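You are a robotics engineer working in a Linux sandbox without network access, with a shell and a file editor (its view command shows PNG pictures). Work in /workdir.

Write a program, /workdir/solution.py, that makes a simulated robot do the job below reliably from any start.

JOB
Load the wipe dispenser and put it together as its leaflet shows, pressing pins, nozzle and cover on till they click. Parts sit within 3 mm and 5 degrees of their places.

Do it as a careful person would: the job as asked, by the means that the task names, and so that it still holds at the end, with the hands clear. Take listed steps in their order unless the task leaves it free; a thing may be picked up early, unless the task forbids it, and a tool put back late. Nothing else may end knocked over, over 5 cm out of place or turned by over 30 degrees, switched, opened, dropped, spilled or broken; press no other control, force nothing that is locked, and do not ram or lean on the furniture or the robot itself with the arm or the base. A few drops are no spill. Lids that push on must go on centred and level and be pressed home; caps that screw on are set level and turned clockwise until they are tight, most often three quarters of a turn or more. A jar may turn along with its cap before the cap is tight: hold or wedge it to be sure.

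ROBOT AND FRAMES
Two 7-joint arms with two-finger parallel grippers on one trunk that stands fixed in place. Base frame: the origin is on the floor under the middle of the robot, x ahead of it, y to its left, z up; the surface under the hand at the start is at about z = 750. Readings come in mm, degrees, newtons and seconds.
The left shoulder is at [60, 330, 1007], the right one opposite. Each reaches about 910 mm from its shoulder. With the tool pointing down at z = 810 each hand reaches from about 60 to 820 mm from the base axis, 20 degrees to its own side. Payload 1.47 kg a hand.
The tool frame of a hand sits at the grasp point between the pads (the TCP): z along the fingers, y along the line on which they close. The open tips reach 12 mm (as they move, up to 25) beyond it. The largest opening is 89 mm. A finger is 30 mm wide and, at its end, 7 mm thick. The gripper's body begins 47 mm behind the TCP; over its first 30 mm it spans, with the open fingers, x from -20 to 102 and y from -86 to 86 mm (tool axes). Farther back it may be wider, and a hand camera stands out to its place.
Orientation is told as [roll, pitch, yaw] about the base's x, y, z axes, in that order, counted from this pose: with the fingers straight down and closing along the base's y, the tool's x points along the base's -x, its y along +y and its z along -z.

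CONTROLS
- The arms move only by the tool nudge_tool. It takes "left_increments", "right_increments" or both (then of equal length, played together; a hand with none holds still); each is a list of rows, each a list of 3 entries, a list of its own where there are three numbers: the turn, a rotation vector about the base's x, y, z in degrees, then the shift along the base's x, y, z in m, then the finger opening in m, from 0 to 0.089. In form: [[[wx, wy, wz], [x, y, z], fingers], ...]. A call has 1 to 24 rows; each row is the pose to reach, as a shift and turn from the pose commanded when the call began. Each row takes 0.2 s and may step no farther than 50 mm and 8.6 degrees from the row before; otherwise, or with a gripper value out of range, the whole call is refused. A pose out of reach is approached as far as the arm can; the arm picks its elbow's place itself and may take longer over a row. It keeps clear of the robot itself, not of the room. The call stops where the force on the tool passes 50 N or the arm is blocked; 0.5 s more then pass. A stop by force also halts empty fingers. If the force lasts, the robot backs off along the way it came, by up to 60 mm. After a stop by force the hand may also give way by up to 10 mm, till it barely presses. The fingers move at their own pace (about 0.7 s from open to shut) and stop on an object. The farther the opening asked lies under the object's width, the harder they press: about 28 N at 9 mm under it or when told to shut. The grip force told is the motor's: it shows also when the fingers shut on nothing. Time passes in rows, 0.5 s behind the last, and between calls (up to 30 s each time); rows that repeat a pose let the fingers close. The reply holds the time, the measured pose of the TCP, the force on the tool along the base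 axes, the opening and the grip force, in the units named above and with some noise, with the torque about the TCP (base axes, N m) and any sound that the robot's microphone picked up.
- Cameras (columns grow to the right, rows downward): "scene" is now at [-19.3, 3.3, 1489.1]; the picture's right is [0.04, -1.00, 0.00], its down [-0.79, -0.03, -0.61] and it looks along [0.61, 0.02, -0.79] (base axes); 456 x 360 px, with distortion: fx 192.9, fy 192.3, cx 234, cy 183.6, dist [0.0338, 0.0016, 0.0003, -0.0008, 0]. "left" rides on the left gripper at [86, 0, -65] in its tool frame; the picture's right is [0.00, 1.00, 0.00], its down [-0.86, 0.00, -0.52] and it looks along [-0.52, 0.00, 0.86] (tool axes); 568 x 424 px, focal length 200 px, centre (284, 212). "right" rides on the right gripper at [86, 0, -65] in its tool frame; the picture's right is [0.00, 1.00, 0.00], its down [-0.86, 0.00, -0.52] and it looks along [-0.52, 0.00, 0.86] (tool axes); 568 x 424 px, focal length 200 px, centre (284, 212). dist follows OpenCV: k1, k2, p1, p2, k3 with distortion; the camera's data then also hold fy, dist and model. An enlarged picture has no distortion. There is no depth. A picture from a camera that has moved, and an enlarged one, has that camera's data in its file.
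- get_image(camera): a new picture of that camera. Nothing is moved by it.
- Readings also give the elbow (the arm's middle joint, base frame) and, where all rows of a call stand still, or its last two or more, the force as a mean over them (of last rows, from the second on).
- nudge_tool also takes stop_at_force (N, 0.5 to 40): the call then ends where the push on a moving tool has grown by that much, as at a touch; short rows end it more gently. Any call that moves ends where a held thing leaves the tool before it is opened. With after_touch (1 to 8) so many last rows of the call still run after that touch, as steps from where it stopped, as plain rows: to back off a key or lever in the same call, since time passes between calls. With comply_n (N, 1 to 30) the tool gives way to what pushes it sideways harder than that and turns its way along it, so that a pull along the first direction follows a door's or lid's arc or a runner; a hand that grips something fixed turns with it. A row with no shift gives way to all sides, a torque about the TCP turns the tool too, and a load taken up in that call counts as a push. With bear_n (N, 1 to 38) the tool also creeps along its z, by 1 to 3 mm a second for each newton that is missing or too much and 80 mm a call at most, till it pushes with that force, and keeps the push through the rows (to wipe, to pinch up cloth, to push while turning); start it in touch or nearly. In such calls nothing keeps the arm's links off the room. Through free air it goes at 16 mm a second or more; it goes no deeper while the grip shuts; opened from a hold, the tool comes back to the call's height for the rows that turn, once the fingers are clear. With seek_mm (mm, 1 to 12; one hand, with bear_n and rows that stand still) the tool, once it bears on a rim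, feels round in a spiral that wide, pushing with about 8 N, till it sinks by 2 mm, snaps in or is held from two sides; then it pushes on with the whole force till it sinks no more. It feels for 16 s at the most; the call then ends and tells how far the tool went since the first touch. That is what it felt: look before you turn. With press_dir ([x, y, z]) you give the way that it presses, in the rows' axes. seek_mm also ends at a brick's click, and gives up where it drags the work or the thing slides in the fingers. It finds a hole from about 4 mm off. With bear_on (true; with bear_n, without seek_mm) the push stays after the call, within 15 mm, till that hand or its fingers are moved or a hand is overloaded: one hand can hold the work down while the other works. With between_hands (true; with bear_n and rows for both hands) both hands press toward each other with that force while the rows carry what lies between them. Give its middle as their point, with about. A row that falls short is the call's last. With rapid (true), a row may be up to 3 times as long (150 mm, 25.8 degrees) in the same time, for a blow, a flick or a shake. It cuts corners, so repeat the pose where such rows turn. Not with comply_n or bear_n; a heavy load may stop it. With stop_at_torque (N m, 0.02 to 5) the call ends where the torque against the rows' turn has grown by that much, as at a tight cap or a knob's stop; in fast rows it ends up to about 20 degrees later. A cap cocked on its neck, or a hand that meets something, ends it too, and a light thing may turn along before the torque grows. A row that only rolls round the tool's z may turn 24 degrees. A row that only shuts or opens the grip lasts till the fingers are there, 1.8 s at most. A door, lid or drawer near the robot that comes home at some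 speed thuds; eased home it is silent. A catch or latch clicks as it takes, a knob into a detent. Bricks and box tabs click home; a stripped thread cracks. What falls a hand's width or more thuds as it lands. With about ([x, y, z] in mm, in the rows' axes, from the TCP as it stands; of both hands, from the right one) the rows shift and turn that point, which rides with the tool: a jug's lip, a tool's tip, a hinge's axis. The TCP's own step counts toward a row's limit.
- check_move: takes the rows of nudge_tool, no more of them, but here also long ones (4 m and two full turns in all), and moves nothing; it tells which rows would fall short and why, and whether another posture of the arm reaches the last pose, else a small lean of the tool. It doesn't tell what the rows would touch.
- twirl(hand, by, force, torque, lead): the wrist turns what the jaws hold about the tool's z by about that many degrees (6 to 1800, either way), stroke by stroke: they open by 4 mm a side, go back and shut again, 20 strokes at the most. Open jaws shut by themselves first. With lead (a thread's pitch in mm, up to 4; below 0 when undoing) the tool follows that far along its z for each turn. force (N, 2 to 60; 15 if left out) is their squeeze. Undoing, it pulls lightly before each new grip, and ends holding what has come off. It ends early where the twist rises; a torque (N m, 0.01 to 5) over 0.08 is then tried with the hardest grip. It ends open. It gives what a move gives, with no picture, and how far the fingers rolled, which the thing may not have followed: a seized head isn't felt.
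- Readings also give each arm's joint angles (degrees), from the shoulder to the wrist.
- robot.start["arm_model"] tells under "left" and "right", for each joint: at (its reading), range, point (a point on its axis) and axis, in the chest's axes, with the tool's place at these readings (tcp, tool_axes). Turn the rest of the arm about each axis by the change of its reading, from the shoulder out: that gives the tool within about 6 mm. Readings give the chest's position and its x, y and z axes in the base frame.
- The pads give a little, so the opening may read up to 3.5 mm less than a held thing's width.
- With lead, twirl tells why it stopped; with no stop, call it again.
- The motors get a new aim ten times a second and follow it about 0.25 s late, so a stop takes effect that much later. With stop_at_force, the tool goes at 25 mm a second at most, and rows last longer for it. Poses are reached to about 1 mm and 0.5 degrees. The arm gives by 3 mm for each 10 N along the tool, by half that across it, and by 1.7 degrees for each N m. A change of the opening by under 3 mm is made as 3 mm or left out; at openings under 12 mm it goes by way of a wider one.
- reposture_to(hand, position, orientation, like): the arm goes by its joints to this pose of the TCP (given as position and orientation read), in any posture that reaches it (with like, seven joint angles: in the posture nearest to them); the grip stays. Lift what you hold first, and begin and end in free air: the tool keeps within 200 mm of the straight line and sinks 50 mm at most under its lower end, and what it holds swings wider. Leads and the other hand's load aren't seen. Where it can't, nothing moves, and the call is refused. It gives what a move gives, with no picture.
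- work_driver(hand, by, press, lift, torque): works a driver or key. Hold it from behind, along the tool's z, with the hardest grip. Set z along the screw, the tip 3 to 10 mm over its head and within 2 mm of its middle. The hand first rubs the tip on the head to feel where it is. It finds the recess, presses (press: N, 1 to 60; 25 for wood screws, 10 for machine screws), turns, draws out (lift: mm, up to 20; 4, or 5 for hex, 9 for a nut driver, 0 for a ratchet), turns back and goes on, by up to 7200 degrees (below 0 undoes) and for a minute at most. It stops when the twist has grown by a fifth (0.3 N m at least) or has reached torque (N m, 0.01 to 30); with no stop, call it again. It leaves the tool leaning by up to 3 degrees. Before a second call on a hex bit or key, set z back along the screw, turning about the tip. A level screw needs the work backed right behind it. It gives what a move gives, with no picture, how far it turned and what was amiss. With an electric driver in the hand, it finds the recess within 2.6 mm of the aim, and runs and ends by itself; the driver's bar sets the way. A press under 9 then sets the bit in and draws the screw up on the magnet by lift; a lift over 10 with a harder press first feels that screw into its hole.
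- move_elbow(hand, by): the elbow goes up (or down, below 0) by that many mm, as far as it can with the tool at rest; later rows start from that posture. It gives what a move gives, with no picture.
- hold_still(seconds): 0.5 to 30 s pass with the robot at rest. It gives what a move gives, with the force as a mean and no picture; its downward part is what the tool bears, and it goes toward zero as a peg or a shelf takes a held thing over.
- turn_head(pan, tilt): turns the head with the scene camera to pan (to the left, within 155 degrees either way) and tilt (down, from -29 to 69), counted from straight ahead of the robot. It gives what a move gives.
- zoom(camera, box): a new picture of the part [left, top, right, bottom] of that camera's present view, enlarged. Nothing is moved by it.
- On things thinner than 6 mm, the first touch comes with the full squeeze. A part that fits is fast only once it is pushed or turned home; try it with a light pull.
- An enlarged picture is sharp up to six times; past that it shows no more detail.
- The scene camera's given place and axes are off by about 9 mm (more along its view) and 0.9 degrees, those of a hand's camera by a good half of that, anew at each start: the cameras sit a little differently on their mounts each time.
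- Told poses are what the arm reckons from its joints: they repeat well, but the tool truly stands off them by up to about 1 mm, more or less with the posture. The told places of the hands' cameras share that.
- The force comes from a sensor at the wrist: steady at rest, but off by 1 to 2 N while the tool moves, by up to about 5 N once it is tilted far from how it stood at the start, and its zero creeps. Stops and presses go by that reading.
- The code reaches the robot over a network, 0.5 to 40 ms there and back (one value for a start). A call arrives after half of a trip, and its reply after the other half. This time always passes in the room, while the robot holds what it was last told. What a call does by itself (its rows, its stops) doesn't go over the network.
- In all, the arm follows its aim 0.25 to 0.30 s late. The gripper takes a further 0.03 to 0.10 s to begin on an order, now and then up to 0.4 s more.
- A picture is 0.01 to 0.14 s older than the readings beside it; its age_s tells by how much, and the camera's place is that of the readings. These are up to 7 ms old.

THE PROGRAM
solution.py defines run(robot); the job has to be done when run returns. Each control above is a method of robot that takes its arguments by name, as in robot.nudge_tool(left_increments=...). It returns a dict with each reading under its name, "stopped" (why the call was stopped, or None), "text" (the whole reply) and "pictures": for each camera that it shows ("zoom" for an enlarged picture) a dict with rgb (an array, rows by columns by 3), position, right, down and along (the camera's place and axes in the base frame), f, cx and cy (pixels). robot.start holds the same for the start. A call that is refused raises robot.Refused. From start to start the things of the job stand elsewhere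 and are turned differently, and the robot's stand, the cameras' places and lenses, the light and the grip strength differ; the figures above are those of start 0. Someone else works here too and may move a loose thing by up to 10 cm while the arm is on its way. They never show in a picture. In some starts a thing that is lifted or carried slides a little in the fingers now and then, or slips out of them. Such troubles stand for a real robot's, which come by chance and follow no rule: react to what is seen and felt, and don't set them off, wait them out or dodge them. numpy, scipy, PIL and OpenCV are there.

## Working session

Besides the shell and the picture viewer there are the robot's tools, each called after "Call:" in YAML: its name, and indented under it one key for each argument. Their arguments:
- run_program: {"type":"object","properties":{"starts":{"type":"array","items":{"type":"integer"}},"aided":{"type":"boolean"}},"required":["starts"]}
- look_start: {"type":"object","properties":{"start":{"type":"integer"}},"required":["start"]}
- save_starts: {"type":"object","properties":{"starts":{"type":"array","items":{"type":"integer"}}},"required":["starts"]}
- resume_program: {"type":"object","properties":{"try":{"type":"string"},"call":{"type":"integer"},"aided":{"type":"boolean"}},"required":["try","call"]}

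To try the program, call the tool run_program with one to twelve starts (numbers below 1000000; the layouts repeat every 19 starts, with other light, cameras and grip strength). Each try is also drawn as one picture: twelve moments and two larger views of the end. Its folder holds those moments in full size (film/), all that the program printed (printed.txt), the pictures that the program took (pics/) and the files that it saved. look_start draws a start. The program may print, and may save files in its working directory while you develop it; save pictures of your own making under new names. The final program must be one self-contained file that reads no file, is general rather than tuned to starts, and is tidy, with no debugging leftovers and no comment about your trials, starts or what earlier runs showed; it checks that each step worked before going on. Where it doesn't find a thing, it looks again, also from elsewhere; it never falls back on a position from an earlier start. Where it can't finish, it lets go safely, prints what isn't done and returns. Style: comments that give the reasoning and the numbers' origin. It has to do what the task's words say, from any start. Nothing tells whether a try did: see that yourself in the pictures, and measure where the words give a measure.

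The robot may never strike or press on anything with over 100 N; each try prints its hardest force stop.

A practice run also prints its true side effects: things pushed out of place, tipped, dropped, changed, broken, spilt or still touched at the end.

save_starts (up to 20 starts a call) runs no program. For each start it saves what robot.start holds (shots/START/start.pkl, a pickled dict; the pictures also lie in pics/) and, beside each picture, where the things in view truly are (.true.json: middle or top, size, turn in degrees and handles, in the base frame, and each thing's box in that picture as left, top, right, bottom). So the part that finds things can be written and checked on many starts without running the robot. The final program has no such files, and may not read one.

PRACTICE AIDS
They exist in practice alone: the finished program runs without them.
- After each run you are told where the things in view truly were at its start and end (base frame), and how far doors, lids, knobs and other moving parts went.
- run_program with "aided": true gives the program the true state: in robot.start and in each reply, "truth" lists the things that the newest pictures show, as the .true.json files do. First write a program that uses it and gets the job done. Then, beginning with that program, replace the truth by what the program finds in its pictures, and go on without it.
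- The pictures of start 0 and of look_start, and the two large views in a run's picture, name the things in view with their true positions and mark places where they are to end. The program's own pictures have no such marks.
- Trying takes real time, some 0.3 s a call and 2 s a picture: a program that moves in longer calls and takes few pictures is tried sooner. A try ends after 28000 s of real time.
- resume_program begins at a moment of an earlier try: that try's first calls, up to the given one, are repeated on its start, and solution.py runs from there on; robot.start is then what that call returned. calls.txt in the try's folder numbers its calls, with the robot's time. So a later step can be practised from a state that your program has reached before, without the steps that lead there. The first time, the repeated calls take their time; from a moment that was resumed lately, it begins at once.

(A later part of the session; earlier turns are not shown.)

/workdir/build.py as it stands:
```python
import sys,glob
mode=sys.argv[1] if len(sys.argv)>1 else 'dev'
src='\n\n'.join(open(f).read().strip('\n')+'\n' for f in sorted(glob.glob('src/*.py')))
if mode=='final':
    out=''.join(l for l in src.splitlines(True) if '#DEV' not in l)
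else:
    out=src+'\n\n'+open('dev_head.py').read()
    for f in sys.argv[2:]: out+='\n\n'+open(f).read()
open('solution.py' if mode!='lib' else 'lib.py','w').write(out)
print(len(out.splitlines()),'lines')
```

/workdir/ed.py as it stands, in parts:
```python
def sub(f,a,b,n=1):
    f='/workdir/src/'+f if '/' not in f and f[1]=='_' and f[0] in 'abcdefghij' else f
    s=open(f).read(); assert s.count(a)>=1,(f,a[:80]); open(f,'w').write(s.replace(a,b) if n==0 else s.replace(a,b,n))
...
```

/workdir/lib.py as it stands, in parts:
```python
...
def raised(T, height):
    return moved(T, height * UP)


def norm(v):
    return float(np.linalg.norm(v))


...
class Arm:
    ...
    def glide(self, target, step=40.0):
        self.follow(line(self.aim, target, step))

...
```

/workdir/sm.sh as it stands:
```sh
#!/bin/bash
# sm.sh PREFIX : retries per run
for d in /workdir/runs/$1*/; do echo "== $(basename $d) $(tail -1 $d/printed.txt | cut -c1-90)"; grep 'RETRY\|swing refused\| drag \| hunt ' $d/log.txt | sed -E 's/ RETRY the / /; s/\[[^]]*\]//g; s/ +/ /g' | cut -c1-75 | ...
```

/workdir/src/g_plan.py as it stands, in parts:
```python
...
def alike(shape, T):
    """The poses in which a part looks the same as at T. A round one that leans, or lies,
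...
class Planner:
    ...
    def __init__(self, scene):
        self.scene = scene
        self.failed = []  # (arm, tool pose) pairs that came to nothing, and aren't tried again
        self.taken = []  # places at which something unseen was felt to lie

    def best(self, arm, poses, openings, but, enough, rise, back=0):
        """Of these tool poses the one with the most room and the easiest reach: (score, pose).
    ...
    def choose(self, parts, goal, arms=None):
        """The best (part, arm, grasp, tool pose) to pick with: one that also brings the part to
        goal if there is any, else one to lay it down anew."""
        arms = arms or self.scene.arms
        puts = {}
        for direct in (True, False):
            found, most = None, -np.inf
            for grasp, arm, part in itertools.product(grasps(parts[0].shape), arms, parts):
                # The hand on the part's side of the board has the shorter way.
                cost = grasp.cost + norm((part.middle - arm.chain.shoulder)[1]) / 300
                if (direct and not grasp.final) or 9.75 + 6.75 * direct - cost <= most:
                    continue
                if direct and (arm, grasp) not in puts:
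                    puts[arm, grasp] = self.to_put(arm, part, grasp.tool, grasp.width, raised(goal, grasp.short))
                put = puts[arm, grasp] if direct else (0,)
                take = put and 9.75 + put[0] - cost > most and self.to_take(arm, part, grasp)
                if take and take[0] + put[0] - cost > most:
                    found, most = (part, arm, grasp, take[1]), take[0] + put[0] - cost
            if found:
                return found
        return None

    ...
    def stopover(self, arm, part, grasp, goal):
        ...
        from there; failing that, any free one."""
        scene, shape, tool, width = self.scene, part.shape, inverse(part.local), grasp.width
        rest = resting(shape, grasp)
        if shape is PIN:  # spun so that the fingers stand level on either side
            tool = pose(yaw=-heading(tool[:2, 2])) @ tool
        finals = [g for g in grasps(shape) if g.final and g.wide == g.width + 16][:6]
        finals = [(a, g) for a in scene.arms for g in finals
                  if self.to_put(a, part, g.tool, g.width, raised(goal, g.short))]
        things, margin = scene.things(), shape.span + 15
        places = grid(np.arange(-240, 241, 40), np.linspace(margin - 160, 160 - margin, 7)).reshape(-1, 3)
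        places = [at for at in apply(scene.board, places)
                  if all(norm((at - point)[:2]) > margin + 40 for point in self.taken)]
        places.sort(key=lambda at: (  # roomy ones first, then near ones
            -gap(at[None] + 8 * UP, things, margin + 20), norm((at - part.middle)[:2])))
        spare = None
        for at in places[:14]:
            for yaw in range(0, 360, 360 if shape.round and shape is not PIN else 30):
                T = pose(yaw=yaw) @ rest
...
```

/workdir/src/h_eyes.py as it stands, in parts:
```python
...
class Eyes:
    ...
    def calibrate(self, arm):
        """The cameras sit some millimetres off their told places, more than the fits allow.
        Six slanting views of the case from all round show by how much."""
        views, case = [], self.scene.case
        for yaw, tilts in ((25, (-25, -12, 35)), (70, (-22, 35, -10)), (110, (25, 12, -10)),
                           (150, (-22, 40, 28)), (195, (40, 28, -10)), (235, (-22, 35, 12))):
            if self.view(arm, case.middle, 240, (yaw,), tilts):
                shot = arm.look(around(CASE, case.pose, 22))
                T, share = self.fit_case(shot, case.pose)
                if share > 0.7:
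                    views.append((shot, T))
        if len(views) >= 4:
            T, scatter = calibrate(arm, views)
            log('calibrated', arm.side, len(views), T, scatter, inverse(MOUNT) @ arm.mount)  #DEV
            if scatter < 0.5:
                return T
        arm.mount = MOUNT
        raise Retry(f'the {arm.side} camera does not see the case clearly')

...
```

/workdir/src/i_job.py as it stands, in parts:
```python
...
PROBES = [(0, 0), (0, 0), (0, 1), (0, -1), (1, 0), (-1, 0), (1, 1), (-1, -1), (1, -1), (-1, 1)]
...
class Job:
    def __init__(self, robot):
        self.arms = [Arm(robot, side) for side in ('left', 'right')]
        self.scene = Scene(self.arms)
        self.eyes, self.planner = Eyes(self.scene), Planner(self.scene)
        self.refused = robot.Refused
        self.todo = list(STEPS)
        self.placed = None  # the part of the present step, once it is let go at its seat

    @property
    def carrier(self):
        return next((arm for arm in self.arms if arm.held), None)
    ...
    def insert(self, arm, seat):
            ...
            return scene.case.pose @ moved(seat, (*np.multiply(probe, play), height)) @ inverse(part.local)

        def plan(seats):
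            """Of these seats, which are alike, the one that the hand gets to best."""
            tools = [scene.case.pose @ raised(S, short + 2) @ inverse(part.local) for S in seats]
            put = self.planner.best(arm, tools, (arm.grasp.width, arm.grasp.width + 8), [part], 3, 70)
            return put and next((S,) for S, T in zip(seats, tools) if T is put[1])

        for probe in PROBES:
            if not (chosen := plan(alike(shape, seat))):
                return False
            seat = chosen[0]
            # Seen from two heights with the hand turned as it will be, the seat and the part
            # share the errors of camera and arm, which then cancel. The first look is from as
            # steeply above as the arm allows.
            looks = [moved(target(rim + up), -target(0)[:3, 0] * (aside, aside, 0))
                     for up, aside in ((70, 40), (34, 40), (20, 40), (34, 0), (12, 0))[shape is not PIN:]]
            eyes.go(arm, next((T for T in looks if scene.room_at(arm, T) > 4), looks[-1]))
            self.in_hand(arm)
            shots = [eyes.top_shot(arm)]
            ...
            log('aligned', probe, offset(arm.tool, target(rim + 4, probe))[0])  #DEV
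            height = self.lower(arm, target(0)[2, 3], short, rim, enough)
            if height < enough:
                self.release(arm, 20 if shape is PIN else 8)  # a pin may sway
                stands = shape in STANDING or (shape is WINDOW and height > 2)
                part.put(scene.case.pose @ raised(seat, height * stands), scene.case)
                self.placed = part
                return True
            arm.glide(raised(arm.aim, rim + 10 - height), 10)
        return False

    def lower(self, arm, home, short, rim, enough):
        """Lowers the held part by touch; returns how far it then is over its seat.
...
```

```bash
cd /workdir && python3 - <<'EOF'
from ed import *
sub('h_eyes.py',"if scatter < 0.5:","if scatter < 0.35:  # twice what the edges' noise gives; more means that the case was moved")
sub('i_job.py',"""        for probe in PROBES:
            if not (chosen := plan(alike(shape, seat))):
                return False
""","""        for k, probe in enumerate(PROBES):
            # The hand stays turned as it is, so that the probes work against one and the same error.
            if not (chosen := (k and plan([seat])) or plan(alike(shape, seat))):
                return False
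""")
sub('i_job.py',"""            arm.glide(raised(arm.aim, rim + 10 - height), 10)
        return False
""","""            arm.glide(raised(arm.aim, rim + 10 - height), 10)
        self.planner.missed = arm
        return False
""")
sub('i_job.py',"""        self.placed = None
        for arm in self.arms:
            arm.clicks = 0
""","""        self.placed = self.planner.missed = None
        for arm in self.arms:
            arm.clicks = 0
""")
sub('g_plan.py',"""        self.taken = []  # places at which something unseen was felt to lie
""","""        self.taken = []  # places at which something unseen was felt to lie
        self.missed = None  # the arm that found no way in with the present part; the other one is next
""")
sub('g_plan.py',"""cost = grasp.cost + norm((part.middle - arm.chain.shoulder)[1]) / 300""","""cost = grasp.cost + norm((part.middle - arm.chain.shoulder)[1]) / 300 + 6 * (arm is self.missed)""")
sub('g_plan.py',"""        things, margin = scene.things(), shape.span + 15
""","""        finals = [(a, g) for a, g in finals if a is not self.missed] or finals
        things, margin = scene.things(), shape.span + 15
""")
EOF
./lg.sh 042_start141 | awk '$1+0>=958 && $1+0<=1255' | grep -v "in hand\| far \| near " | cut -c1-100 | awk '/ press /{printf "%s/%s ", $3, $6; next} {print}' | sed 's/\]\s/] /g' | cut -c1-330
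```

```text
 959 track [502.7 -40.9 762.8 | 0.1 -0.1 -92.0] 0.67 2
 960 aligned (0, 0) [-0.2  -0.    0.01]
 961 lowered corner pin True 14.79 [ 0.1  0.1 -1. ]
 962 lowered corner pin True 11.49 [ 0.  -0.5 -0.7]
874.0/-0.02] 874.0/3.46] 873.8/5.2 873.5/6.43] 872.9/8.23] 870.1/-0.74  967 stuck 7.59 6.5
 971 in case [75.3 28.4 69.4 | -0.2 -0.7 -30.0] 1.0
869.1/0.] 869.1/2.31] 869.1/4.81] 869.1/7.98] 869.0/11.14] 869.0/13.64] 869.0/16.6 882.6/0.82] 882.6/2.74] 882.2/5.76] 881.2/7.24] 880.8/9.99] 880.3/11.95] 879.8/14.44] 879.6/16.02] 879.3/18.99] 879.0/21.6 874.6/17.34]  999 in case [74.6 28.6 61.5 | 0.1 -0.4 -0.0] 1.0
 999 STATE 8
 999 pick corner pin right [404.9 -217.3 789.6 | 0.0 53.0 126.1] 16 24 8.5
1007 gripped 15.5 27.7 [-0.58 -0.24 -0.05]
1013 track [500.1 -41.0 762.2 | 0.0 -0.0 -89.9] 0.98 1
1016 track [500.1 -40.4 761.8 | 0.1 0.1 -89.9] 0.97 2
1018 aligned (0, 0) [-0.01 -0.04 -0.02]
1019 lowered corner pin True 12.12 [ 0.4  0.7 -0.4]
871.6/-0.09 871.5/2.87] 870.9/4.5 870.0/6.51] 867.0/5.75] 1023 stuck 7.52 5.75
1027 in case [74.0 -29.3 69.0 | -0.3 -0.1 -180.0] 1.0
869.2/0.] 869.1/3.08] 869.1/5.48] 869.0/8.13] 869.0/1.148e+01] 869.0/13.71] 868.9/16.25] 882.9/0.57] 882.9/2.73] 882.4/5.38] 881.3/6.36] 881.0/8.89] 880.5/11.57] 880.2/13.19] 879.9/15.98] 879.4/18.99] 878.7/20.87] 874.5/17.33] 1057 in case [75.0 -29.6 61.8 | -0.3 -0.3 -0.0] 1.0
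1057 STATE 9
1057 pick corner pin right [354.0 -186.1 788.5 | 0.0 0.0 158.0] 16 32 None
1065 gripped 15.5 27.8 [-0.25  0.16  0.03]
1073 staged [318.9 -210.8 770.5 | 90.0 89.9 149.8]
1073 pick corner pin left [337.1 -179.5 789.7 | 0.0 53.0 59.8] 16 32 8.5
1084 gripped 16.1 28.4 [ 0.16 -0.18 -0.3 ]
1090 track [499.7 -41.4 762.9 | 0.0 -0.0 -91.0] 0.87 1
1093 track [499.7 -41.3 763.0 | 0.0 -0.0 -91.0] 0.6 2
1094 aligned (0, 0) [-0.15 -0.55 -0.22]
1095 lowered corner pin True 16.62 [0.4 0.3 0. ]
1096 lowered corner pin True 16.62 [0.3 0.3 0. ]
1100 track [499.5 -41.5 762.9 | 0.0 -0.0 -91.1] 0.86 1
1103 track [499.7 -41.3 763.1 | 0.1 -0.0 -91.1] 0.62 2
1104 aligned (0, 0) [ 0.28 -0.12  0.11]
1105 lowered corner pin True 11.09 [ 0.1  0.2 -0.4]
871.8/0.01] 871.8/2.82] 871.5/4.95] 869.2/5.27] 1108 stuck 8.49 5.27
1112 in case [-74.6 28.7 70.4 | -0.5 -0.2 -30.0] 1.0
868.2/0.] 868.3/3.19] 868.2/5.73] 868.2/8.63] 868.1/11.45] 868.1/14.93] 868.1/17.68] 884.1/0.18] 884.1/2.23] 883.4/4.86] 882.2/5.87] 881.8/7.95] 880.9/10.05] 880.6/12.09] 880.1/14.22] 879.9/15.82] 879.3/17.55] 875.6/15.94] 1142 in case [-75.2 29.4 61.5 | -0.3 0.1 0.0] 1.0
1142 STATE 10
1142 pick corner pin right [403.2 -306.9 791.5 | 0.0 -15.0 -134.7] 16 32 None
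1152 gripped 15.5 27.8 [ 0.11 -0.4  -0.21]
1158 staged [360.6 -291.2 770.5 | 90.0 90.0 150.1]
1158 pick corner pin left [378.4 -260.5 790.9 | 0.0 45.0 60.1] 16 32 8.5
1169 gripped 16.1 28.2 [ 0.2  -0.14 -0.68]
1175 track [501.3 -41.0 764.7 | 0.1 -0.0 -90.9] 0.95 1
1178 track [501.3 -40.9 764.6 | 0.1 -0.1 -90.9] 0.9 2
1179 aligned (0, 0) [-0.04  0.38 -0.29]
1180 lowered corner pin True 15.09 [0.7 0.4 0.1]
1181 lowered corner pin True 15.09 [0.5 0.3 0.5]
1185 track [501.4 -40.6 764.8 | 0.1 -0.0 -90.9] 0.94 1
1188 track [501.3 -40.8 764.4 | 0.1 -0.0 -90.9] 0.9 2
1189 aligned (0, 0) [-0.42 -0.24  0.42]
1190 lowered corner pin True 15.38 [0.5 0.6 0. ]
1191 lowered corner pin True 15.38 [0.2 0.7 0.5]
1195 track [501.3 -41.0 764.6 | 0.1 -0.0 -91.0] 0.95 1
1198 track [501.3 -40.9 764.4 | 0.1 -0.1 -91.0] 0.93 2
1200 aligned (0, 1) [-0.17 -0.08 -0.28]
1201 lowered corner pin True 15.78 [0.8 0.2 0.6]
1202 lowered corner pin True 15.78 [0.4 0.6 0.5]
1206 track [501.5 -41.2 765.0 | 0.1 -0.0 -91.0] 0.97 1
1209 track [501.3 -41.7 764.4 | 0.1 -0.1 -91.0] 0.92 2
1210 aligned (0, -1) [-0.3   0.29  0.13]
1211 lowered corner pin True 11.57 [ 0.5  0.8 -0.5]
873.1/0.49 873.0/2.15] 872.1/4.96] 871.4/6.98] 870.8/9.74] 867.1/-1.77 1216 stuck 5.57 6.12
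1220 in case [-74.1 -29.8 67.4 | 1.2 0.5 0.0] 1.0
868.2/0.] 868.2/3.15] 868.2/6.33] 868.2/8.92] 868.1/1.161e+01] 868.1/15.25] 882.3/-0.13 882.2/3.1 882.2/5.81] 881.9/8.35] 881.7/9.71] 881.3/12.24] 881.0/14.96] 880.8/-0.2 880.4/18.82] 879.9/21.67] 879.5/23.35] 879.1/25.72] 875.3/-1.09 1251 in case [-74.0 -30.2 61.3 | -0.1 0.1 0.0] 1.0
1251 STATE 11
1251 pick nozzle left [402.4 -144.9 796.2 | -0.0 0.0 59.8] 38 54 3
```

```bash
cd /workdir && python3 build.py lib && OMP_NUM_THREADS=1 timeout 500 python3 t_plan.py 2 4 2>&1 | tail -32 | cut -c1-150; python3 build.py dev x_run.py
```

```text
2213 lines
2 21s pad:l(9) ref:l(8) ref:l(7) pla:r(8) win:l(9) win:l2(10) lid:r(9) pin:r1(10)>r(7) pin:r(8)>r1(8)[5s] pin:r(8)>l(10) pin:r2(7)>l(8)[5s] noz:l3(7) 
4 16s pad:l(9) ref:r(10) ref:r(9) pla:l(9) win:l(9) win:l(9) lid:r(9) pin:r1(7) pin:r1(6) pin:r1(1) pin:r8(4)>l1(9)[9s] noz:r(7) cov:r(7)
2254 lines
```

Call:
run_program:
  starts: [152,154,155,156,157,161,164,165,166,168,169,170]

```text
start 152: the program ran to its end; ended at 880 s after 592 calls; force stops 0; side effects: none; picture: runs/043_start152/film.png
truly, at the start (base frame, mm): moisture pad middle [660.0, 225.0, 775.0], turned -90.0 degrees; wipe refill middle [567.0, 189.0, 770.0], turned 68.0 degrees; wipe refill middle [461.0, 248.0, 770.0], turned 91.0 degrees; weight plate middle [447.0, 62.0, 769.0], turned -80.0 degrees; side window middle [555.0, 376.0, 792.0], turned 0.0 degrees; side window middle [555.0, 336.0, 792.0], turned 0.0 degrees; dispenser lid middle [665.0, -280.0, 773.0], turned 127.0 degrees; corner pin middle [585.0, -122.0, 770.0], turned 21.0 degrees; corner pin middle [492.0, -208.0, 770.0], turned -105.0 degrees; corner pin middle [460.0, -155.0, 770.0], turned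 113.0 degrees; corner pin middle [485.0, -95.0, 770.0], turned 27.0 degrees; nozzle middle [398.0, -121.0, 770.0], turned 172.0 degrees; nozzle cover middle [488.0, -286.0, 775.0], turned -179.0 degrees; dispenser case middle [600.0, 10.0, 798.0], turned -90.0 degrees; dispenser parts board middle [555.0, 10.0, 764.0], turned -90.0 degrees
truly, at the end (base frame, mm): moisture pad middle [602.0, 10.0, 779.0], turned -90.0 degrees; wipe refill middle [601.0, 10.0, 792.0], turned -90.0 degrees; wipe refill middle [601.0, 10.0, 808.0], turned -90.0 degrees; weight plate middle [601.0, 10.0, 823.0], turned 90.0 degrees; side window middle [564.0, 10.0, 804.0], turned -90.0 degrees; side window middle [637.0, 10.0, 804.0], turned -90.0 degrees; dispenser lid middle [600.0, 11.0, 839.0], turned -90.0 degrees; corner pin middle [571.0, 85.0, 838.0], turned 75.0 degrees; corner pin middle [629.0, 85.0, 838.0], turned 47.0 degrees; corner pin middle [629.0, -65.0, 838.0], turned -60.0 degrees; corner pin middle [571.0, -65.0, 838.0], turned -166.0 degrees; nozzle middle [600.0, 11.0, 851.0], turned 74.0 degrees; nozzle cover middle [600.0, 11.0, 863.0], turned 35.0 degrees
truly, parts that move: navy bottle lid turns from 0 (shut) to 150 (open) degrees: -0 at the start, -0 to -0 on the way, -0 at the end
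DONE

start 154: the program ran to its end; ended at 1726 s after 1001 calls; force stops 0; side effects: none; picture: runs/043_start154/film.png
truly, at the start (base frame, mm): moisture pad middle [560.0, 225.0, 775.0], turned -90.0 degrees; wipe refill middle [451.0, 231.0, 770.0], turned -70.0 degrees; wipe refill middle [308.0, 251.0, 770.0], turned -98.0 degrees; weight plate middle [365.0, -206.0, 769.0], turned 8.0 degrees; side window middle [455.0, 376.0, 792.0], turned 0.0 degrees; side window middle [455.0, 336.0, 792.0], turned 0.0 degrees; dispenser lid middle [579.0, -267.0, 773.0], turned -117.0 degrees; corner pin middle [286.0, -129.0, 763.0], turned -95.0 degrees; corner pin middle [397.0, -327.0, 770.0], turned -10.0 degrees; corner pin middle [483.0, -377.0, 770.0], turned -4.0 degrees; corner pin middle [479.0, -229.0, 770.0], turned -71.0 degrees; nozzle middle [286.0, 138.0, 765.0], turned -81.0 degrees; nozzle cover middle [319.0, -340.0, 775.0], turned -61.0 degrees; dispenser case middle [500.0, 10.0, 798.0], turned -90.0 degrees; dispenser parts board middle [455.0, 10.0, 764.0], turned -90.0 degrees; dispenser leaflet middle [721.0, 50.0, 883.0], turned -90.0 degrees
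truly, at the end (base frame, mm): moisture pad middle [501.0, 9.0, 779.0], turned -90.0 degrees; wipe refill middle [502.0, 9.0, 792.0], turned 90.0 degrees; wipe refill middle [501.0, 9.0, 808.0], turned 91.0 degrees; weight plate middle [500.0, 11.0, 823.0], turned 90.0 degrees; side window middle [464.0, 10.0, 804.0], turned -90.0 degrees; side window middle [537.0, 10.0, 804.0], turned -90.0 degrees; dispenser lid middle [500.0, 10.0, 839.0], turned -90.0 degrees; corner pin middle [471.0, 85.0, 838.0], turned 54.0 degrees; corner pin middle [472.0, -65.0, 838.0], turned 49.0 degrees; corner pin middle [530.0, -64.0, 838.0], turned -46.0 degrees; corner pin middle [529.0, 86.0, 837.0], turned 34.0 degrees; nozzle middle [286.0, 138.0, 765.0], turned -78.0 degrees; nozzle cover middle [319.0, -340.0, 775.0], turned -61.0 degrees; dispenser case middle [500.0, 10.0, 798.0], turned -90.0 degrees; dispenser parts board middle [455.0, 10.0, 764.0], turned -90.0 degrees; dispenser leaflet middle [721.0, 50.0, 883.0], turned -90.0 degrees
truly, parts that move: navy bottle lid turns from 0 (shut) to 150 (open) degrees: -0 at the start, -0 to -0 on the way, -0 at the end
FAILED at 10 Retry(Retry('no corner pin is to be seen'))

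start 155: the program ran to its end; ended at 919 s after 659 calls; force stops 0; side effects: none; picture: runs/043_start155/film.png
truly, at the start (base frame, mm): moisture pad middle [560.0, 175.0, 775.0], turned -90.0 degrees; wipe refill middle [335.0, 313.0, 770.0], turned 40.0 degrees; wipe refill middle [345.0, 130.0, 770.0], turned -14.0 degrees; weight plate middle [344.0, -142.0, 769.0], turned 24.0 degrees; side window middle [455.0, 326.0, 792.0], turned 0.0 degrees; side window middle [455.0, 286.0, 792.0], turned 0.0 degrees; dispenser lid middle [525.0, -242.0, 773.0], turned -95.0 degrees; corner pin middle [345.0, -27.0, 770.0], turned 129.0 degrees; corner pin middle [295.0, -355.0, 770.0], turned 85.0 degrees; corner pin middle [387.0, -233.0, 770.0], turned 117.0 degrees; corner pin middle [468.0, -408.0, 770.0], turned 119.0 degrees; nozzle middle [321.0, -253.0, 770.0], turned 146.0 degrees; nozzle cover middle [408.0, -405.0, 775.0], turned -128.0 degrees; dispenser case middle [500.0, -40.0, 798.0], turned -90.0 degrees; dispenser leaflet middle [721.0, 0.0, 883.0], turned -90.0 degrees; dispenser parts board middle [455.0, -40.0, 764.0], turned -90.0 degrees
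truly, at the end (base frame, mm): moisture pad middle [504.0, -39.0, 779.0], turned -90.0 degrees; wipe refill middle [504.0, -38.0, 792.0], turned -90.0 degrees; wipe refill middle [504.0, -39.0, 808.0], turned 91.0 degrees; weight plate middle [503.0, -39.0, 823.0], turned -90.0 degrees; side window middle [540.0, -39.0, 804.0], turned -90.0 degrees; side window middle [466.0, -39.0, 804.0], turned -90.0 degrees; dispenser lid middle [504.0, -39.0, 839.0], turned -90.0 degrees; corner pin middle [474.0, 36.0, 838.0], turned 137.0 degrees; corner pin middle [533.0, -114.0, 838.0], turned 2.0 degrees; corner pin middle [475.0, -114.0, 838.0], turned 2.0 degrees; corner pin middle [532.0, 36.0, 838.0], turned -26.0 degrees; nozzle middle [504.0, -39.0, 851.0], turned -118.0 degrees; nozzle cover middle [504.0, -39.0, 863.0], turned -124.0 degrees; dispenser case middle [503.0, -39.0, 798.0], turned -90.0 degrees; dispenser parts board middle [458.0, -39.0, 764.0], turned -90.0 degrees
DONE

start 156: the program ran to its end; ended at 1026 s after 686 calls; force stops 0; side effects: none; picture: runs/043_start156/film.png
truly, at the start (base frame, mm): moisture pad middle [560.0, 175.0, 775.0], turned -90.0 degrees; wipe refill middle [474.0, 134.0, 770.0], turned -93.0 degrees; wipe refill middle [373.0, 164.0, 770.0], turned 89.0 degrees; weight plate middle [354.0, -94.0, 769.0], turned 113.0 degrees; side window middle [455.0, 326.0, 792.0], turned 0.0 degrees; side window middle [455.0, 286.0, 792.0], turned 0.0 degrees; dispenser lid middle [550.0, -265.0, 773.0], turned -90.0 degrees; corner pin middle [307.0, -229.0, 770.0], turned 120.0 degrees; corner pin middle [505.0, -376.0, 770.0], turned 54.0 degrees; corner pin middle [483.0, -153.0, 770.0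], turned 30.0 degrees; corner pin middle [355.0, -347.0, 770.0], turned -121.0 degrees; nozzle middle [317.0, -292.0, 770.0], turned 34.0 degrees; nozzle cover middle [331.0, -407.0, 775.0], turned 132.0 degrees; dispenser case middle [500.0, -40.0, 798.0], turned -90.0 degrees; dispenser parts board middle [455.0, -40.0, 764.0], turned -90.0 degrees; dispenser leaflet middle [721.0, 0.0, 883.0], turned -90.0 degrees
truly, at the end (base frame, mm): moisture pad middle [501.0, -41.0, 779.0], turned 90.0 degrees; wipe refill middle [501.0, -40.0, 792.0], turned 90.0 degrees; wipe refill middle [501.0, -40.0, 808.0], turned -90.0 degrees; weight plate middle [501.0, -41.0, 823.0], turned 90.0 degrees; side window middle [537.0, -40.0, 804.0], turned -90.0 degrees; side window middle [464.0, -41.0, 804.0], turned -90.0 degrees; dispenser lid middle [501.0, -41.0, 839.0], turned 90.0 degrees; corner pin middle [530.0, 35.0, 838.0], turned 61.0 degrees; corner pin middle [530.0, -115.0, 838.0], turned -67.0 degrees; corner pin middle [472.0, 35.0, 837.0], turned 41.0 degrees; corner pin middle [472.0, -115.0, 837.0], turned -131.0 degrees; nozzle middle [501.0, -41.0, 851.0], turned 146.0 degrees; nozzle cover middle [501.0, -41.0, 863.0], turned -72.0 degrees; dispenser case middle [501.0, -40.0, 798.0], turned -90.0 degrees; dispenser parts board middle [455.0, -40.0, 764.0], turned -90.0 degrees
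DONE

start 157: the program ran to its end; ended at 1083 s after 610 calls; force stops 0; side effects: none; picture: runs/043_start157/film.png
truly, at the start (base frame, mm): moisture pad middle [710.0, 325.0, 775.0], turned -90.0 degrees; wipe refill middle [610.0, 325.0, 770.0], turned -90.0 degrees; wipe refill middle [488.0, 375.0, 770.0], turned 6.0 degrees; weight plate middle [533.0, 190.0, 769.0], turned 1.0 degrees; side window middle [605.0, 476.0, 792.0], turned 0.0 degrees; side window middle [605.0, 436.0, 792.0], turned 0.0 degrees; dispenser lid middle [700.0, -115.0, 773.0], turned -90.0 degrees; corner pin middle [572.0, -98.0, 770.0], turned -117.0 degrees; corner pin middle [460.0, -123.0, 770.0], turned -55.0 degrees; corner pin middle [553.0, -63.0, 770.0], turned -150.0 degrees; corner pin middle [627.0, -225.0, 770.0], turned 167.0 degrees; nozzle middle [522.0, -141.0, 770.0], turned -7.0 degrees; nozzle cover middle [547.0, -207.0, 775.0], turned 10.0 degrees
truly, at the end (base frame, mm): moisture pad middle [651.0, 110.0, 779.0], turned 90.0 degrees; wipe refill middle [651.0, 110.0, 792.0], turned 90.0 degrees; wipe refill middle [651.0, 110.0, 808.0], turned -90.0 degrees; weight plate middle [651.0, 110.0, 823.0], turned 90.0 degrees; side window middle [614.0, 110.0, 804.0], turned 90.0 degrees; side window middle [687.0, 110.0, 804.0], turned 90.0 degrees; dispenser lid middle [651.0, 110.0, 839.0], turned -90.0 degrees; corner pin middle [563.0, -91.0, 769.0], turned 156.0 degrees; corner pin middle [679.0, 35.0, 838.0], turned -93.0 degrees; corner pin middle [679.0, 185.0, 837.0], turned 111.0 degrees; corner pin middle [621.0, 35.0, 838.0], turned -79.0 degrees; nozzle middle [522.0, -141.0, 770.0], turned -7.0 degrees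; nozzle cover middle [547.0, -207.0, 775.0], turned 10.0 degrees; dispenser case middle [650.0, 110.0, 798.0], turned -90.0 degrees; dispenser parts board middle [605.0, 110.0, 764.0], turned -90.0 degrees; dispenser leaflet middle [871.0, 150.0, 883.0], turned -90.0 degrees
FAILED at 10 Retry(Retry('no grasp on the corner pin holds good at a close look'))

start 161: the program ran to its end; ended at 907 s after 600 calls; force stops 0; side effects: none; picture: runs/043_start161/film.png
truly, at the start (base frame, mm): moisture pad middle [510.0, 225.0, 775.0], turned -90.0 degrees; wipe refill middle [410.0, 225.0, 770.0], turned -90.0 degrees; wipe refill middle [287.0, 232.0, 770.0], turned 59.0 degrees; weight plate middle [336.0, 11.0, 769.0], turned -113.0 degrees; side window middle [405.0, 376.0, 792.0], turned 0.0 degrees; side window middle [405.0, 336.0, 792.0], turned 0.0 degrees; dispenser lid middle [500.0, -215.0, 773.0], turned -90.0 degrees; corner pin middle [296.0, -316.0, 770.0], turned -157.0 degrees; corner pin middle [364.0, -107.0, 770.0], turned -61.0 degrees; corner pin middle [430.0, -157.0, 770.0], turned -87.0 degrees; corner pin middle [384.0, -369.0, 770.0], turned -145.0 degrees; nozzle middle [232.0, -261.0, 764.0], turned 139.0 degrees; nozzle cover middle [236.0, -133.0, 772.0], turned 101.0 degrees; dispenser case middle [450.0, 10.0, 798.0], turned -90.0 degrees; dispenser leaflet middle [671.0, 50.0, 883.0], turned -90.0 degrees; dispenser parts board middle [405.0, 10.0, 764.0], turned -90.0 degrees
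truly, at the end (base frame, mm): moisture pad middle [451.0, 10.0, 779.0], turned -90.0 degrees; wipe refill middle [451.0, 10.0, 792.0], turned -90.0 degrees; wipe refill middle [451.0, 10.0, 808.0], turned 90.0 degrees; weight plate middle [451.0, 11.0, 823.0], turned -90.0 degrees; side window middle [414.0, 10.0, 804.0], turned 90.0 degrees; side window middle [487.0, 10.0, 804.0], turned -90.0 degrees; dispenser lid middle [451.0, 10.0, 839.0], turned 90.0 degrees; corner pin middle [422.0, 85.0, 837.0], turned 100.0 degrees; corner pin middle [422.0, -65.0, 838.0], turned -18.0 degrees; corner pin middle [480.0, -65.0, 837.0], turned 82.0 degrees; corner pin middle [480.0, 85.0, 838.0], turned 90.0 degrees; nozzle cover middle [451.0, 10.0, 863.0], turned -3.0 degrees; dispenser case middle [451.0, 10.0, 798.0], turned -90.0 degrees; wet wipe middle [678.0, -236.0, 759.0], its own corners [[690.0, -217.0, 756.0], [725.0, -195.0, 753.0], [630.0, -283.0, 772.0], [638.0, -295.0, 750.0]], 27% lying open; dispenser parts board middle [405.0, 10.0, 764.0], turned -90.0 degrees
DONE

start 164: the program ran to its end; ended at 872 s after 608 calls; force stops 0; side effects: none; picture: runs/043_start164/film.png
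truly, at the start (base frame, mm): moisture pad middle [660.0, 225.0, 775.0], turned -90.0 degrees; wipe refill middle [529.0, 148.0, 770.0], turned 9.0 degrees; wipe refill middle [451.0, 258.0, 770.0], turned 8.0 degrees; weight plate middle [414.0, 14.0, 769.0], turned -121.0 degrees; side window middle [555.0, 376.0, 792.0], turned 0.0 degrees; side window middle [555.0, 336.0, 792.0], turned 0.0 degrees; dispenser lid middle [669.0, -269.0, 770.0], turned 167.0 degrees; corner pin middle [502.0, -344.0, 770.0], turned 1.0 degrees; corner pin middle [435.0, -144.0, 770.0], turned -3.0 degrees; corner pin middle [405.0, -84.0, 770.0], turned -38.0 degrees; corner pin middle [480.0, -207.0, 770.0], turned 27.0 degrees; nozzle middle [490.0, -111.0, 770.0], turned -31.0 degrees; nozzle cover middle [443.0, -308.0, 775.0], turned -115.0 degrees; dispenser case middle [600.0, 10.0, 798.0], turned -90.0 degrees; dispenser parts board middle [555.0, 10.0, 764.0], turned -90.0 degrees
truly, at the end (base frame, mm): moisture pad middle [601.0, 9.0, 779.0], turned -90.0 degrees; wipe refill middle [601.0, 9.0, 808.0], turned 90.0 degrees; wipe refill middle [601.0, 10.0, 792.0], turned -90.0 degrees; weight plate middle [601.0, 10.0, 823.0], turned -90.0 degrees; side window middle [564.0, 9.0, 804.0], turned -90.0 degrees; side window middle [637.0, 9.0, 804.0], turned -90.0 degrees; dispenser lid middle [600.0, 10.0, 839.0], turned -90.0 degrees; corner pin middle [629.0, 85.0, 838.0], turned -85.0 degrees; corner pin middle [572.0, -65.0, 837.0], turned 45.0 degrees; corner pin middle [630.0, -65.0, 837.0], turned -109.0 degrees; corner pin middle [571.0, 85.0, 837.0], turned 165.0 degrees; nozzle middle [600.0, 10.0, 851.0], turned 63.0 degrees; nozzle cover middle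 [600.0, 10.0, 863.0], turned 47.0 degrees
truly, parts that move: navy bottle lid turns from 0 (shut) to 150 (open) degrees: -0 at the start, -0 to -0 on the way, -0 at the end
DONE

start 165: the program ran to its end; ended at 851 s after 588 calls; force stops 0; side effects: none; picture: runs/043_start165/film.png
truly, at the start (base frame, mm): moisture pad middle [710.0, 225.0, 775.0], turned -90.0 degrees; wipe refill middle [610.0, 225.0, 770.0], turned -90.0 degrees; wipe refill middle [518.0, 204.0, 770.0], turned 83.0 degrees; weight plate middle [491.0, -62.0, 769.0], turned -74.0 degrees; side window middle [605.0, 376.0, 792.0], turned 0.0 degrees; side window middle [605.0, 336.0, 792.0], turned 0.0 degrees; dispenser lid middle [711.0, -297.0, 773.0], turned 119.0 degrees; corner pin middle [470.0, 65.0, 770.0], turned -123.0 degrees; corner pin middle [529.0, -275.0, 770.0], turned -152.0 degrees; corner pin middle [481.0, -335.0, 770.0], turned 142.0 degrees; corner pin middle [551.0, -222.0, 770.0], turned -21.0 degrees; nozzle middle [541.0, 54.0, 770.0], turned 99.0 degrees; nozzle cover middle [588.0, -333.0, 775.0], turned 88.0 degrees; dispenser parts board middle [605.0, 10.0, 764.0], turned -90.0 degrees; dispenser case middle [650.0, 10.0, 798.0], turned -90.0 degrees
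truly, at the end (base frame, mm): moisture pad middle [651.0, 10.0, 779.0], turned -90.0 degrees; wipe refill middle [651.0, 9.0, 792.0], turned 90.0 degrees; wipe refill middle [650.0, 10.0, 808.0], turned 90.0 degrees; weight plate middle [650.0, 10.0, 823.0], turned -90.0 degrees; side window middle [614.0, 10.0, 804.0], turned -90.0 degrees; side window middle [687.0, 10.0, 804.0], turned 90.0 degrees; dispenser lid middle [650.0, 10.0, 839.0], turned 90.0 degrees; corner pin middle [679.0, -65.0, 837.0], turned 102.0 degrees; corner pin middle [679.0, 85.0, 838.0], turned 92.0 degrees; corner pin middle [621.0, 85.0, 837.0], turned 75.0 degrees; corner pin middle [621.0, -65.0, 838.0], turned -159.0 degrees; nozzle middle [650.0, 10.0, 851.0], turned -119.0 degrees; nozzle cover middle [650.0, 10.0, 863.0], turned 100.0 degrees
truly, parts that move: navy bottle lid turns from 0 (shut) to 150 (open) degrees: -0 at the start, -0 to -0 on the way, -0 at the end
DONE

start 166: the program ran to its end; ended at 920 s after 601 calls; force stops 0; side effects: none; picture: runs/043_start166/film.png
truly, at the start (base frame, mm): moisture pad middle [560.0, 175.0, 775.0], turned -90.0 degrees; wipe refill middle [460.0, 175.0, 770.0], turned -90.0 degrees; wipe refill middle [369.0, 208.0, 770.0], turned 85.0 degrees; weight plate middle [329.0, 16.0, 769.0], turned 36.0 degrees; side window middle [455.0, 326.0, 792.0], turned 0.0 degrees; side window middle [455.0, 286.0, 792.0], turned 0.0 degrees; dispenser lid middle [522.0, -310.0, 773.0], turned 93.0 degrees; corner pin middle [395.0, -75.0, 770.0], turned 135.0 degrees; corner pin middle [274.0, -324.0, 763.0], turned 174.0 degrees; corner pin middle [409.0, -411.0, 770.0], turned 122.0 degrees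; corner pin middle [463.0, -160.0, 770.0], turned -131.0 degrees; nozzle middle [335.0, -377.0, 770.0], turned 162.0 degrees; nozzle cover middle [411.0, -198.0, 775.0], turned -12.0 degrees; dispenser case middle [500.0, -40.0, 798.0], turned -90.0 degrees; dispenser parts board middle [455.0, -40.0, 764.0], turned -90.0 degrees; dispenser leaflet middle [721.0, 0.0, 883.0], turned -90.0 degrees
truly, at the end (base frame, mm): moisture pad middle [501.0, -41.0, 779.0], turned -90.0 degrees; wipe refill middle [500.0, -40.0, 792.0], turned -90.0 degrees; wipe refill middle [500.0, -40.0, 808.0], turned 90.0 degrees; weight plate middle [501.0, -40.0, 823.0], turned -90.0 degrees; side window middle [536.0, -40.0, 804.0], turned -90.0 degrees; side window middle [464.0, -41.0, 804.0], turned -90.0 degrees; dispenser lid middle [500.0, -41.0, 839.0], turned 90.0 degrees; corner pin middle [529.0, 35.0, 838.0], turned -24.0 degrees; corner pin middle [529.0, -115.0, 838.0], turned 131.0 degrees; corner pin middle [471.0, -116.0, 838.0], turned 56.0 degrees; corner pin middle [471.0, 34.0, 838.0], turned -175.0 degrees; nozzle middle [500.0, -41.0, 851.0], turned -132.0 degrees; nozzle cover middle [500.0, -41.0, 863.0], turned 120.0 degrees; dispenser case middle [500.0, -40.0, 798.0], turned -90.0 degrees; dispenser parts board middle [455.0, -40.0, 764.0], turned -90.0 degrees
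DONE

start 168: the program ran to its end; ended at 920 s after 613 calls; force stops 0; side effects: none; picture: runs/043_start168/film.png
truly, at the start (base frame, mm): moisture pad middle [510.0, 275.0, 775.0], turned -90.0 degrees; wipe refill middle [410.0, 248.0, 770.0], turned 114.0 degrees; wipe refill middle [277.0, 350.0, 770.0], turned 51.0 degrees; weight plate middle [269.0, 70.0, 769.0], turned -71.0 degrees; side window middle [405.0, 426.0, 792.0], turned 0.0 degrees; side window middle [405.0, 386.0, 792.0], turned 0.0 degrees; dispenser lid middle [505.0, -248.0, 773.0], turned 127.0 degrees; corner pin middle [342.0, 146.0, 770.0], turned 141.0 degrees; corner pin middle [249.0, -59.0, 770.0], turned 107.0 degrees; corner pin middle [396.0, -274.0, 770.0], turned -23.0 degrees; corner pin middle [430.0, -51.0, 770.0], turned -120.0 degrees; nozzle middle [330.0, -79.0, 770.0], turned -113.0 degrees; nozzle cover middle [280.0, -154.0, 775.0], turned 114.0 degrees; dispenser case middle [450.0, 60.0, 798.0], turned -90.0 degrees; dispenser parts board middle [405.0, 60.0, 764.0], turned -90.0 degrees; dispenser leaflet middle [671.0, 100.0, 883.0], turned -90.0 degrees
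truly, at the end (base frame, mm): moisture pad middle [450.0, 60.0, 779.0], turned -90.0 degrees; wipe refill middle [450.0, 59.0, 792.0], turned -90.0 degrees; wipe refill middle [450.0, 60.0, 808.0], turned -90.0 degrees; weight plate middle [450.0, 60.0, 823.0], turned 90.0 degrees; side window middle [414.0, 60.0, 804.0], turned 90.0 degrees; side window middle [487.0, 60.0, 804.0], turned -90.0 degrees; dispenser lid middle [450.0, 60.0, 839.0], turned -90.0 degrees; corner pin middle [421.0, -15.0, 838.0], turned 42.0 degrees; corner pin middle [479.0, -15.0, 838.0], turned -79.0 degrees; corner pin middle [479.0, 135.0, 838.0], turned -81.0 degrees; corner pin middle [421.0, 135.0, 838.0], turned 64.0 degrees; nozzle middle [450.0, 60.0, 851.0], turned 170.0 degrees; nozzle cover middle [450.0, 60.0, 863.0], turned -144.0 degrees; dispenser case middle [450.0, 60.0, 798.0], turned -90.0 degrees; dispenser parts board middle [405.0, 60.0, 764.0], turned -90.0 degrees
truly, parts that move: navy bottle lid turns from 0 (shut) to 150 (open) degrees: -0 at the start, -0 to -0 on the way, -0 at the end
DONE

start 169: the program ran to its end; ended at 984 s after 640 calls; force stops 0; side effects: none; picture: runs/043_start169/film.png
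truly, at the start (base frame, mm): moisture pad middle [610.0, 225.0, 775.0], turned -90.0 degrees; wipe refill middle [510.0, 225.0, 770.0], turned -90.0 degrees; wipe refill middle [424.0, 186.0, 770.0], turned -108.0 degrees; weight plate middle [377.0, -77.0, 769.0], turned -150.0 degrees; side window middle [505.0, 376.0, 792.0], turned 0.0 degrees; side window middle [505.0, 336.0, 792.0], turned 0.0 degrees; dispenser lid middle [620.0, -233.0, 770.0], turned 6.0 degrees; corner pin middle [527.0, -367.0, 770.0], turned 11.0 degrees; corner pin middle [652.0, 1.0, 770.0], turned -31.0 degrees; corner pin middle [397.0, 64.0, 770.0], turned 103.0 degrees; corner pin middle [388.0, 25.0, 770.0], turned 128.0 degrees; nozzle middle [349.0, -242.0, 770.0], turned -89.0 degrees; nozzle cover middle [424.0, -305.0, 775.0], turned 52.0 degrees; dispenser case middle [550.0, 10.0, 798.0], turned -90.0 degrees; dispenser parts board middle [505.0, 10.0, 764.0], turned -90.0 degrees
truly, at the end (base frame, mm): moisture pad middle [551.0, 10.0, 779.0], turned -90.0 degrees; wipe refill middle [551.0, 10.0, 808.0], turned -90.0 degrees; wipe refill middle [551.0, 9.0, 792.0], turned -90.0 degrees; weight plate middle [551.0, 10.0, 823.0], turned -90.0 degrees; side window middle [514.0, 10.0, 804.0], turned -90.0 degrees; side window middle [587.0, 10.0, 804.0], turned -90.0 degrees; dispenser lid middle [551.0, 10.0, 839.0], turned 90.0 degrees; corner pin middle [580.0, 85.0, 838.0], turned 57.0 degrees; corner pin middle [522.0, 85.0, 837.0], turned -16.0 degrees; corner pin middle [521.0, -65.0, 837.0], turned -31.0 degrees; corner pin middle [579.0, -65.0, 838.0], turned -63.0 degrees; nozzle middle [551.0, 10.0, 851.0], turned -57.0 degrees; nozzle cover middle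 [551.0, 10.0, 863.0], turned 9.0 degrees
truly, parts that move: navy bottle lid turns from 0 (shut) to 150 (open) degrees: -0 at the start, -0 to -0 on the way, -0 at the end
DONE

start 170: the program ran to its end; ended at 894 s after 613 calls; force stops 0; side effects: none; picture: runs/043_start170/film.png
truly, at the start (base frame, mm): moisture pad middle [660.0, 175.0, 775.0], turned -90.0 degrees; wipe refill middle [458.0, 121.0, 770.0], turned 61.0 degrees; wipe refill middle [461.0, 280.0, 770.0], turned -114.0 degrees; weight plate middle [422.0, -49.0, 769.0], turned 124.0 degrees; side window middle [555.0, 326.0, 792.0], turned 0.0 degrees; side window middle [555.0, 286.0, 792.0], turned 0.0 degrees; dispenser lid middle [650.0, -265.0, 773.0], turned -90.0 degrees; corner pin middle [510.0, -421.0, 770.0], turned -82.0 degrees; corner pin middle [430.0, -142.0, 770.0], turned 140.0 degrees; corner pin middle [507.0, -169.0, 770.0], turned -144.0 degrees; corner pin middle [373.0, -380.0, 758.0], turned -176.0 degrees; nozzle middle [537.0, -380.0, 770.0], turned -2.0 degrees; nozzle cover middle [448.0, -351.0, 775.0], turned -117.0 degrees; dispenser case middle [600.0, -40.0, 798.0], turned -90.0 degrees; dispenser parts board middle [555.0, -40.0, 764.0], turned -90.0 degrees; dispenser leaflet middle [821.0, 0.0, 883.0], turned -90.0 degrees
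truly, at the end (base frame, mm): moisture pad middle [601.0, -41.0, 779.0], turned -90.0 degrees; wipe refill middle [602.0, -40.0, 792.0], turned -90.0 degrees; wipe refill middle [601.0, -41.0, 808.0], turned -90.0 degrees; weight plate middle [601.0, -41.0, 823.0], turned 90.0 degrees; side window middle [638.0, -41.0, 804.0], turned 90.0 degrees; side window middle [564.0, -40.0, 804.0], turned -90.0 degrees; dispenser lid middle [602.0, -40.0, 839.0], turned -90.0 degrees; corner pin middle [572.0, 35.0, 837.0], turned -28.0 degrees; corner pin middle [630.0, -115.0, 837.0], turned -67.0 degrees; corner pin middle [630.0, 35.0, 838.0], turned 104.0 degrees; corner pin middle [572.0, -115.0, 837.0], turned 8.0 degrees; nozzle middle [602.0, -40.0, 851.0], turned -15.0 degrees; nozzle cover middle [602.0, -40.0, 863.0], turned -117.0 degrees
truly, parts that move: navy bottle lid turns from 0 (shut) to 150 (open) degrees: -0 at the start, -0 to -0 on the way, -0 at the end; navy bottle lid turns from 0 (shut) to 150 (open) degrees: -0 at the start, -0 to -0 on the way, -0 at the end
DONE
```

```bash
cd /workdir; N=16 ./sm.sh 043; for d in runs/043*; do echo -n "$(basename $d) W$(grep -c 'lowered side window' $d/log.txt) P$(grep -c 'lowered corner pin' $d/log.txt); "; done
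```

```text
== 043_start152 DONE
 372 corner pin is not where it was;
== 043_start154 FAILED at 10 Retry(Retry('no corner pin is to be seen'))
 445 corner pin is not where it was; 458 hunt corner pin None 0.0 3; 567 corner pin is not in its seat; 580 hunt corner pin 0.97 3; 583 corner pin is not where it was; 596 hunt corner pin 1.0 3; 599 corner pin is not where it was; 612 hunt corner pin 1.0 3; 621 fingers missed the corner pin; 634 hunt corner pin 1.0 3; 637 corner pin is not where it was; 650 hunt corner pin 1.0 3; 653 corner pin is not where it was; 666 hunt corner pin 0.93 3; 669 corner pin is not where it was; 682 hunt corner pin 0.66 3;
== 043_start155 DONE
 452 swing refused ; 528 swing refused ;
== 043_start156 DONE
 87 wipe refill is not where it was; 195 side window slipped out of the fingers; 215 side window slipped out of the fingers; 296 corner pin slipped out of the fingers; 386 swing refused ;
== 043_start157 FAILED at 10 Retry(Retry('no grasp on the corner pin holds good at a close look'))
 130 wipe refill slipped out of the fingers; 478 fingers missed the corner pin; 482 drag corner pin ; 489 corner pin lies where the fingers do not fit; 502 RETRY no grasp on the corner pin holds good at a close look; 514 RETRY no grasp on the corner pin holds good at a close look; 526 RETRY no grasp on the corner pin holds good at a close look; 538 RETRY no grasp on the corner pin holds good at a close look; 550 RETRY no grasp on the corner pin holds good at a close look; 562 RETRY no grasp on the corner pin holds good at a close look; 574 RETRY no grasp on the corner pin holds good at a close look; 586 RETRY no grasp on the corner pin holds good at a close look; 598 RETRY no grasp on the corner pin holds good at a close look; 610 RETRY no grasp on the corner pin holds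 good at a close look;
== 043_start161 DONE

== 043_start164 DONE
 76 swing refused ;
== 043_start165 DONE
 230 swing refused ; 297 swing refused ; 375 swing refused ;
== 043_start166 DONE

== 043_start168 DONE

== 043_start169 DONE
 141 weight plate is not where it was; 311 fingers met something beside the corner pin; 461 drag corner pin ; 470 right arm fell short by 4 mm; 474 corner pin is not where it was;
== 043_start170 DONE
 233 lid is not where it was;
043_start152 W2 P4; 043_start154 W2 P4; 043_start155 W14 P4; 043_start156 W4 P6; 043_start157 W2 P3; 043_start161 W2 P4; 043_start164 W4 P4; 043_start165 W2 P4; 043_start166 W4 P4; 043_start168 W2 P4; 043_start169 W3 P6; 043_start170 W3 P4; 
```

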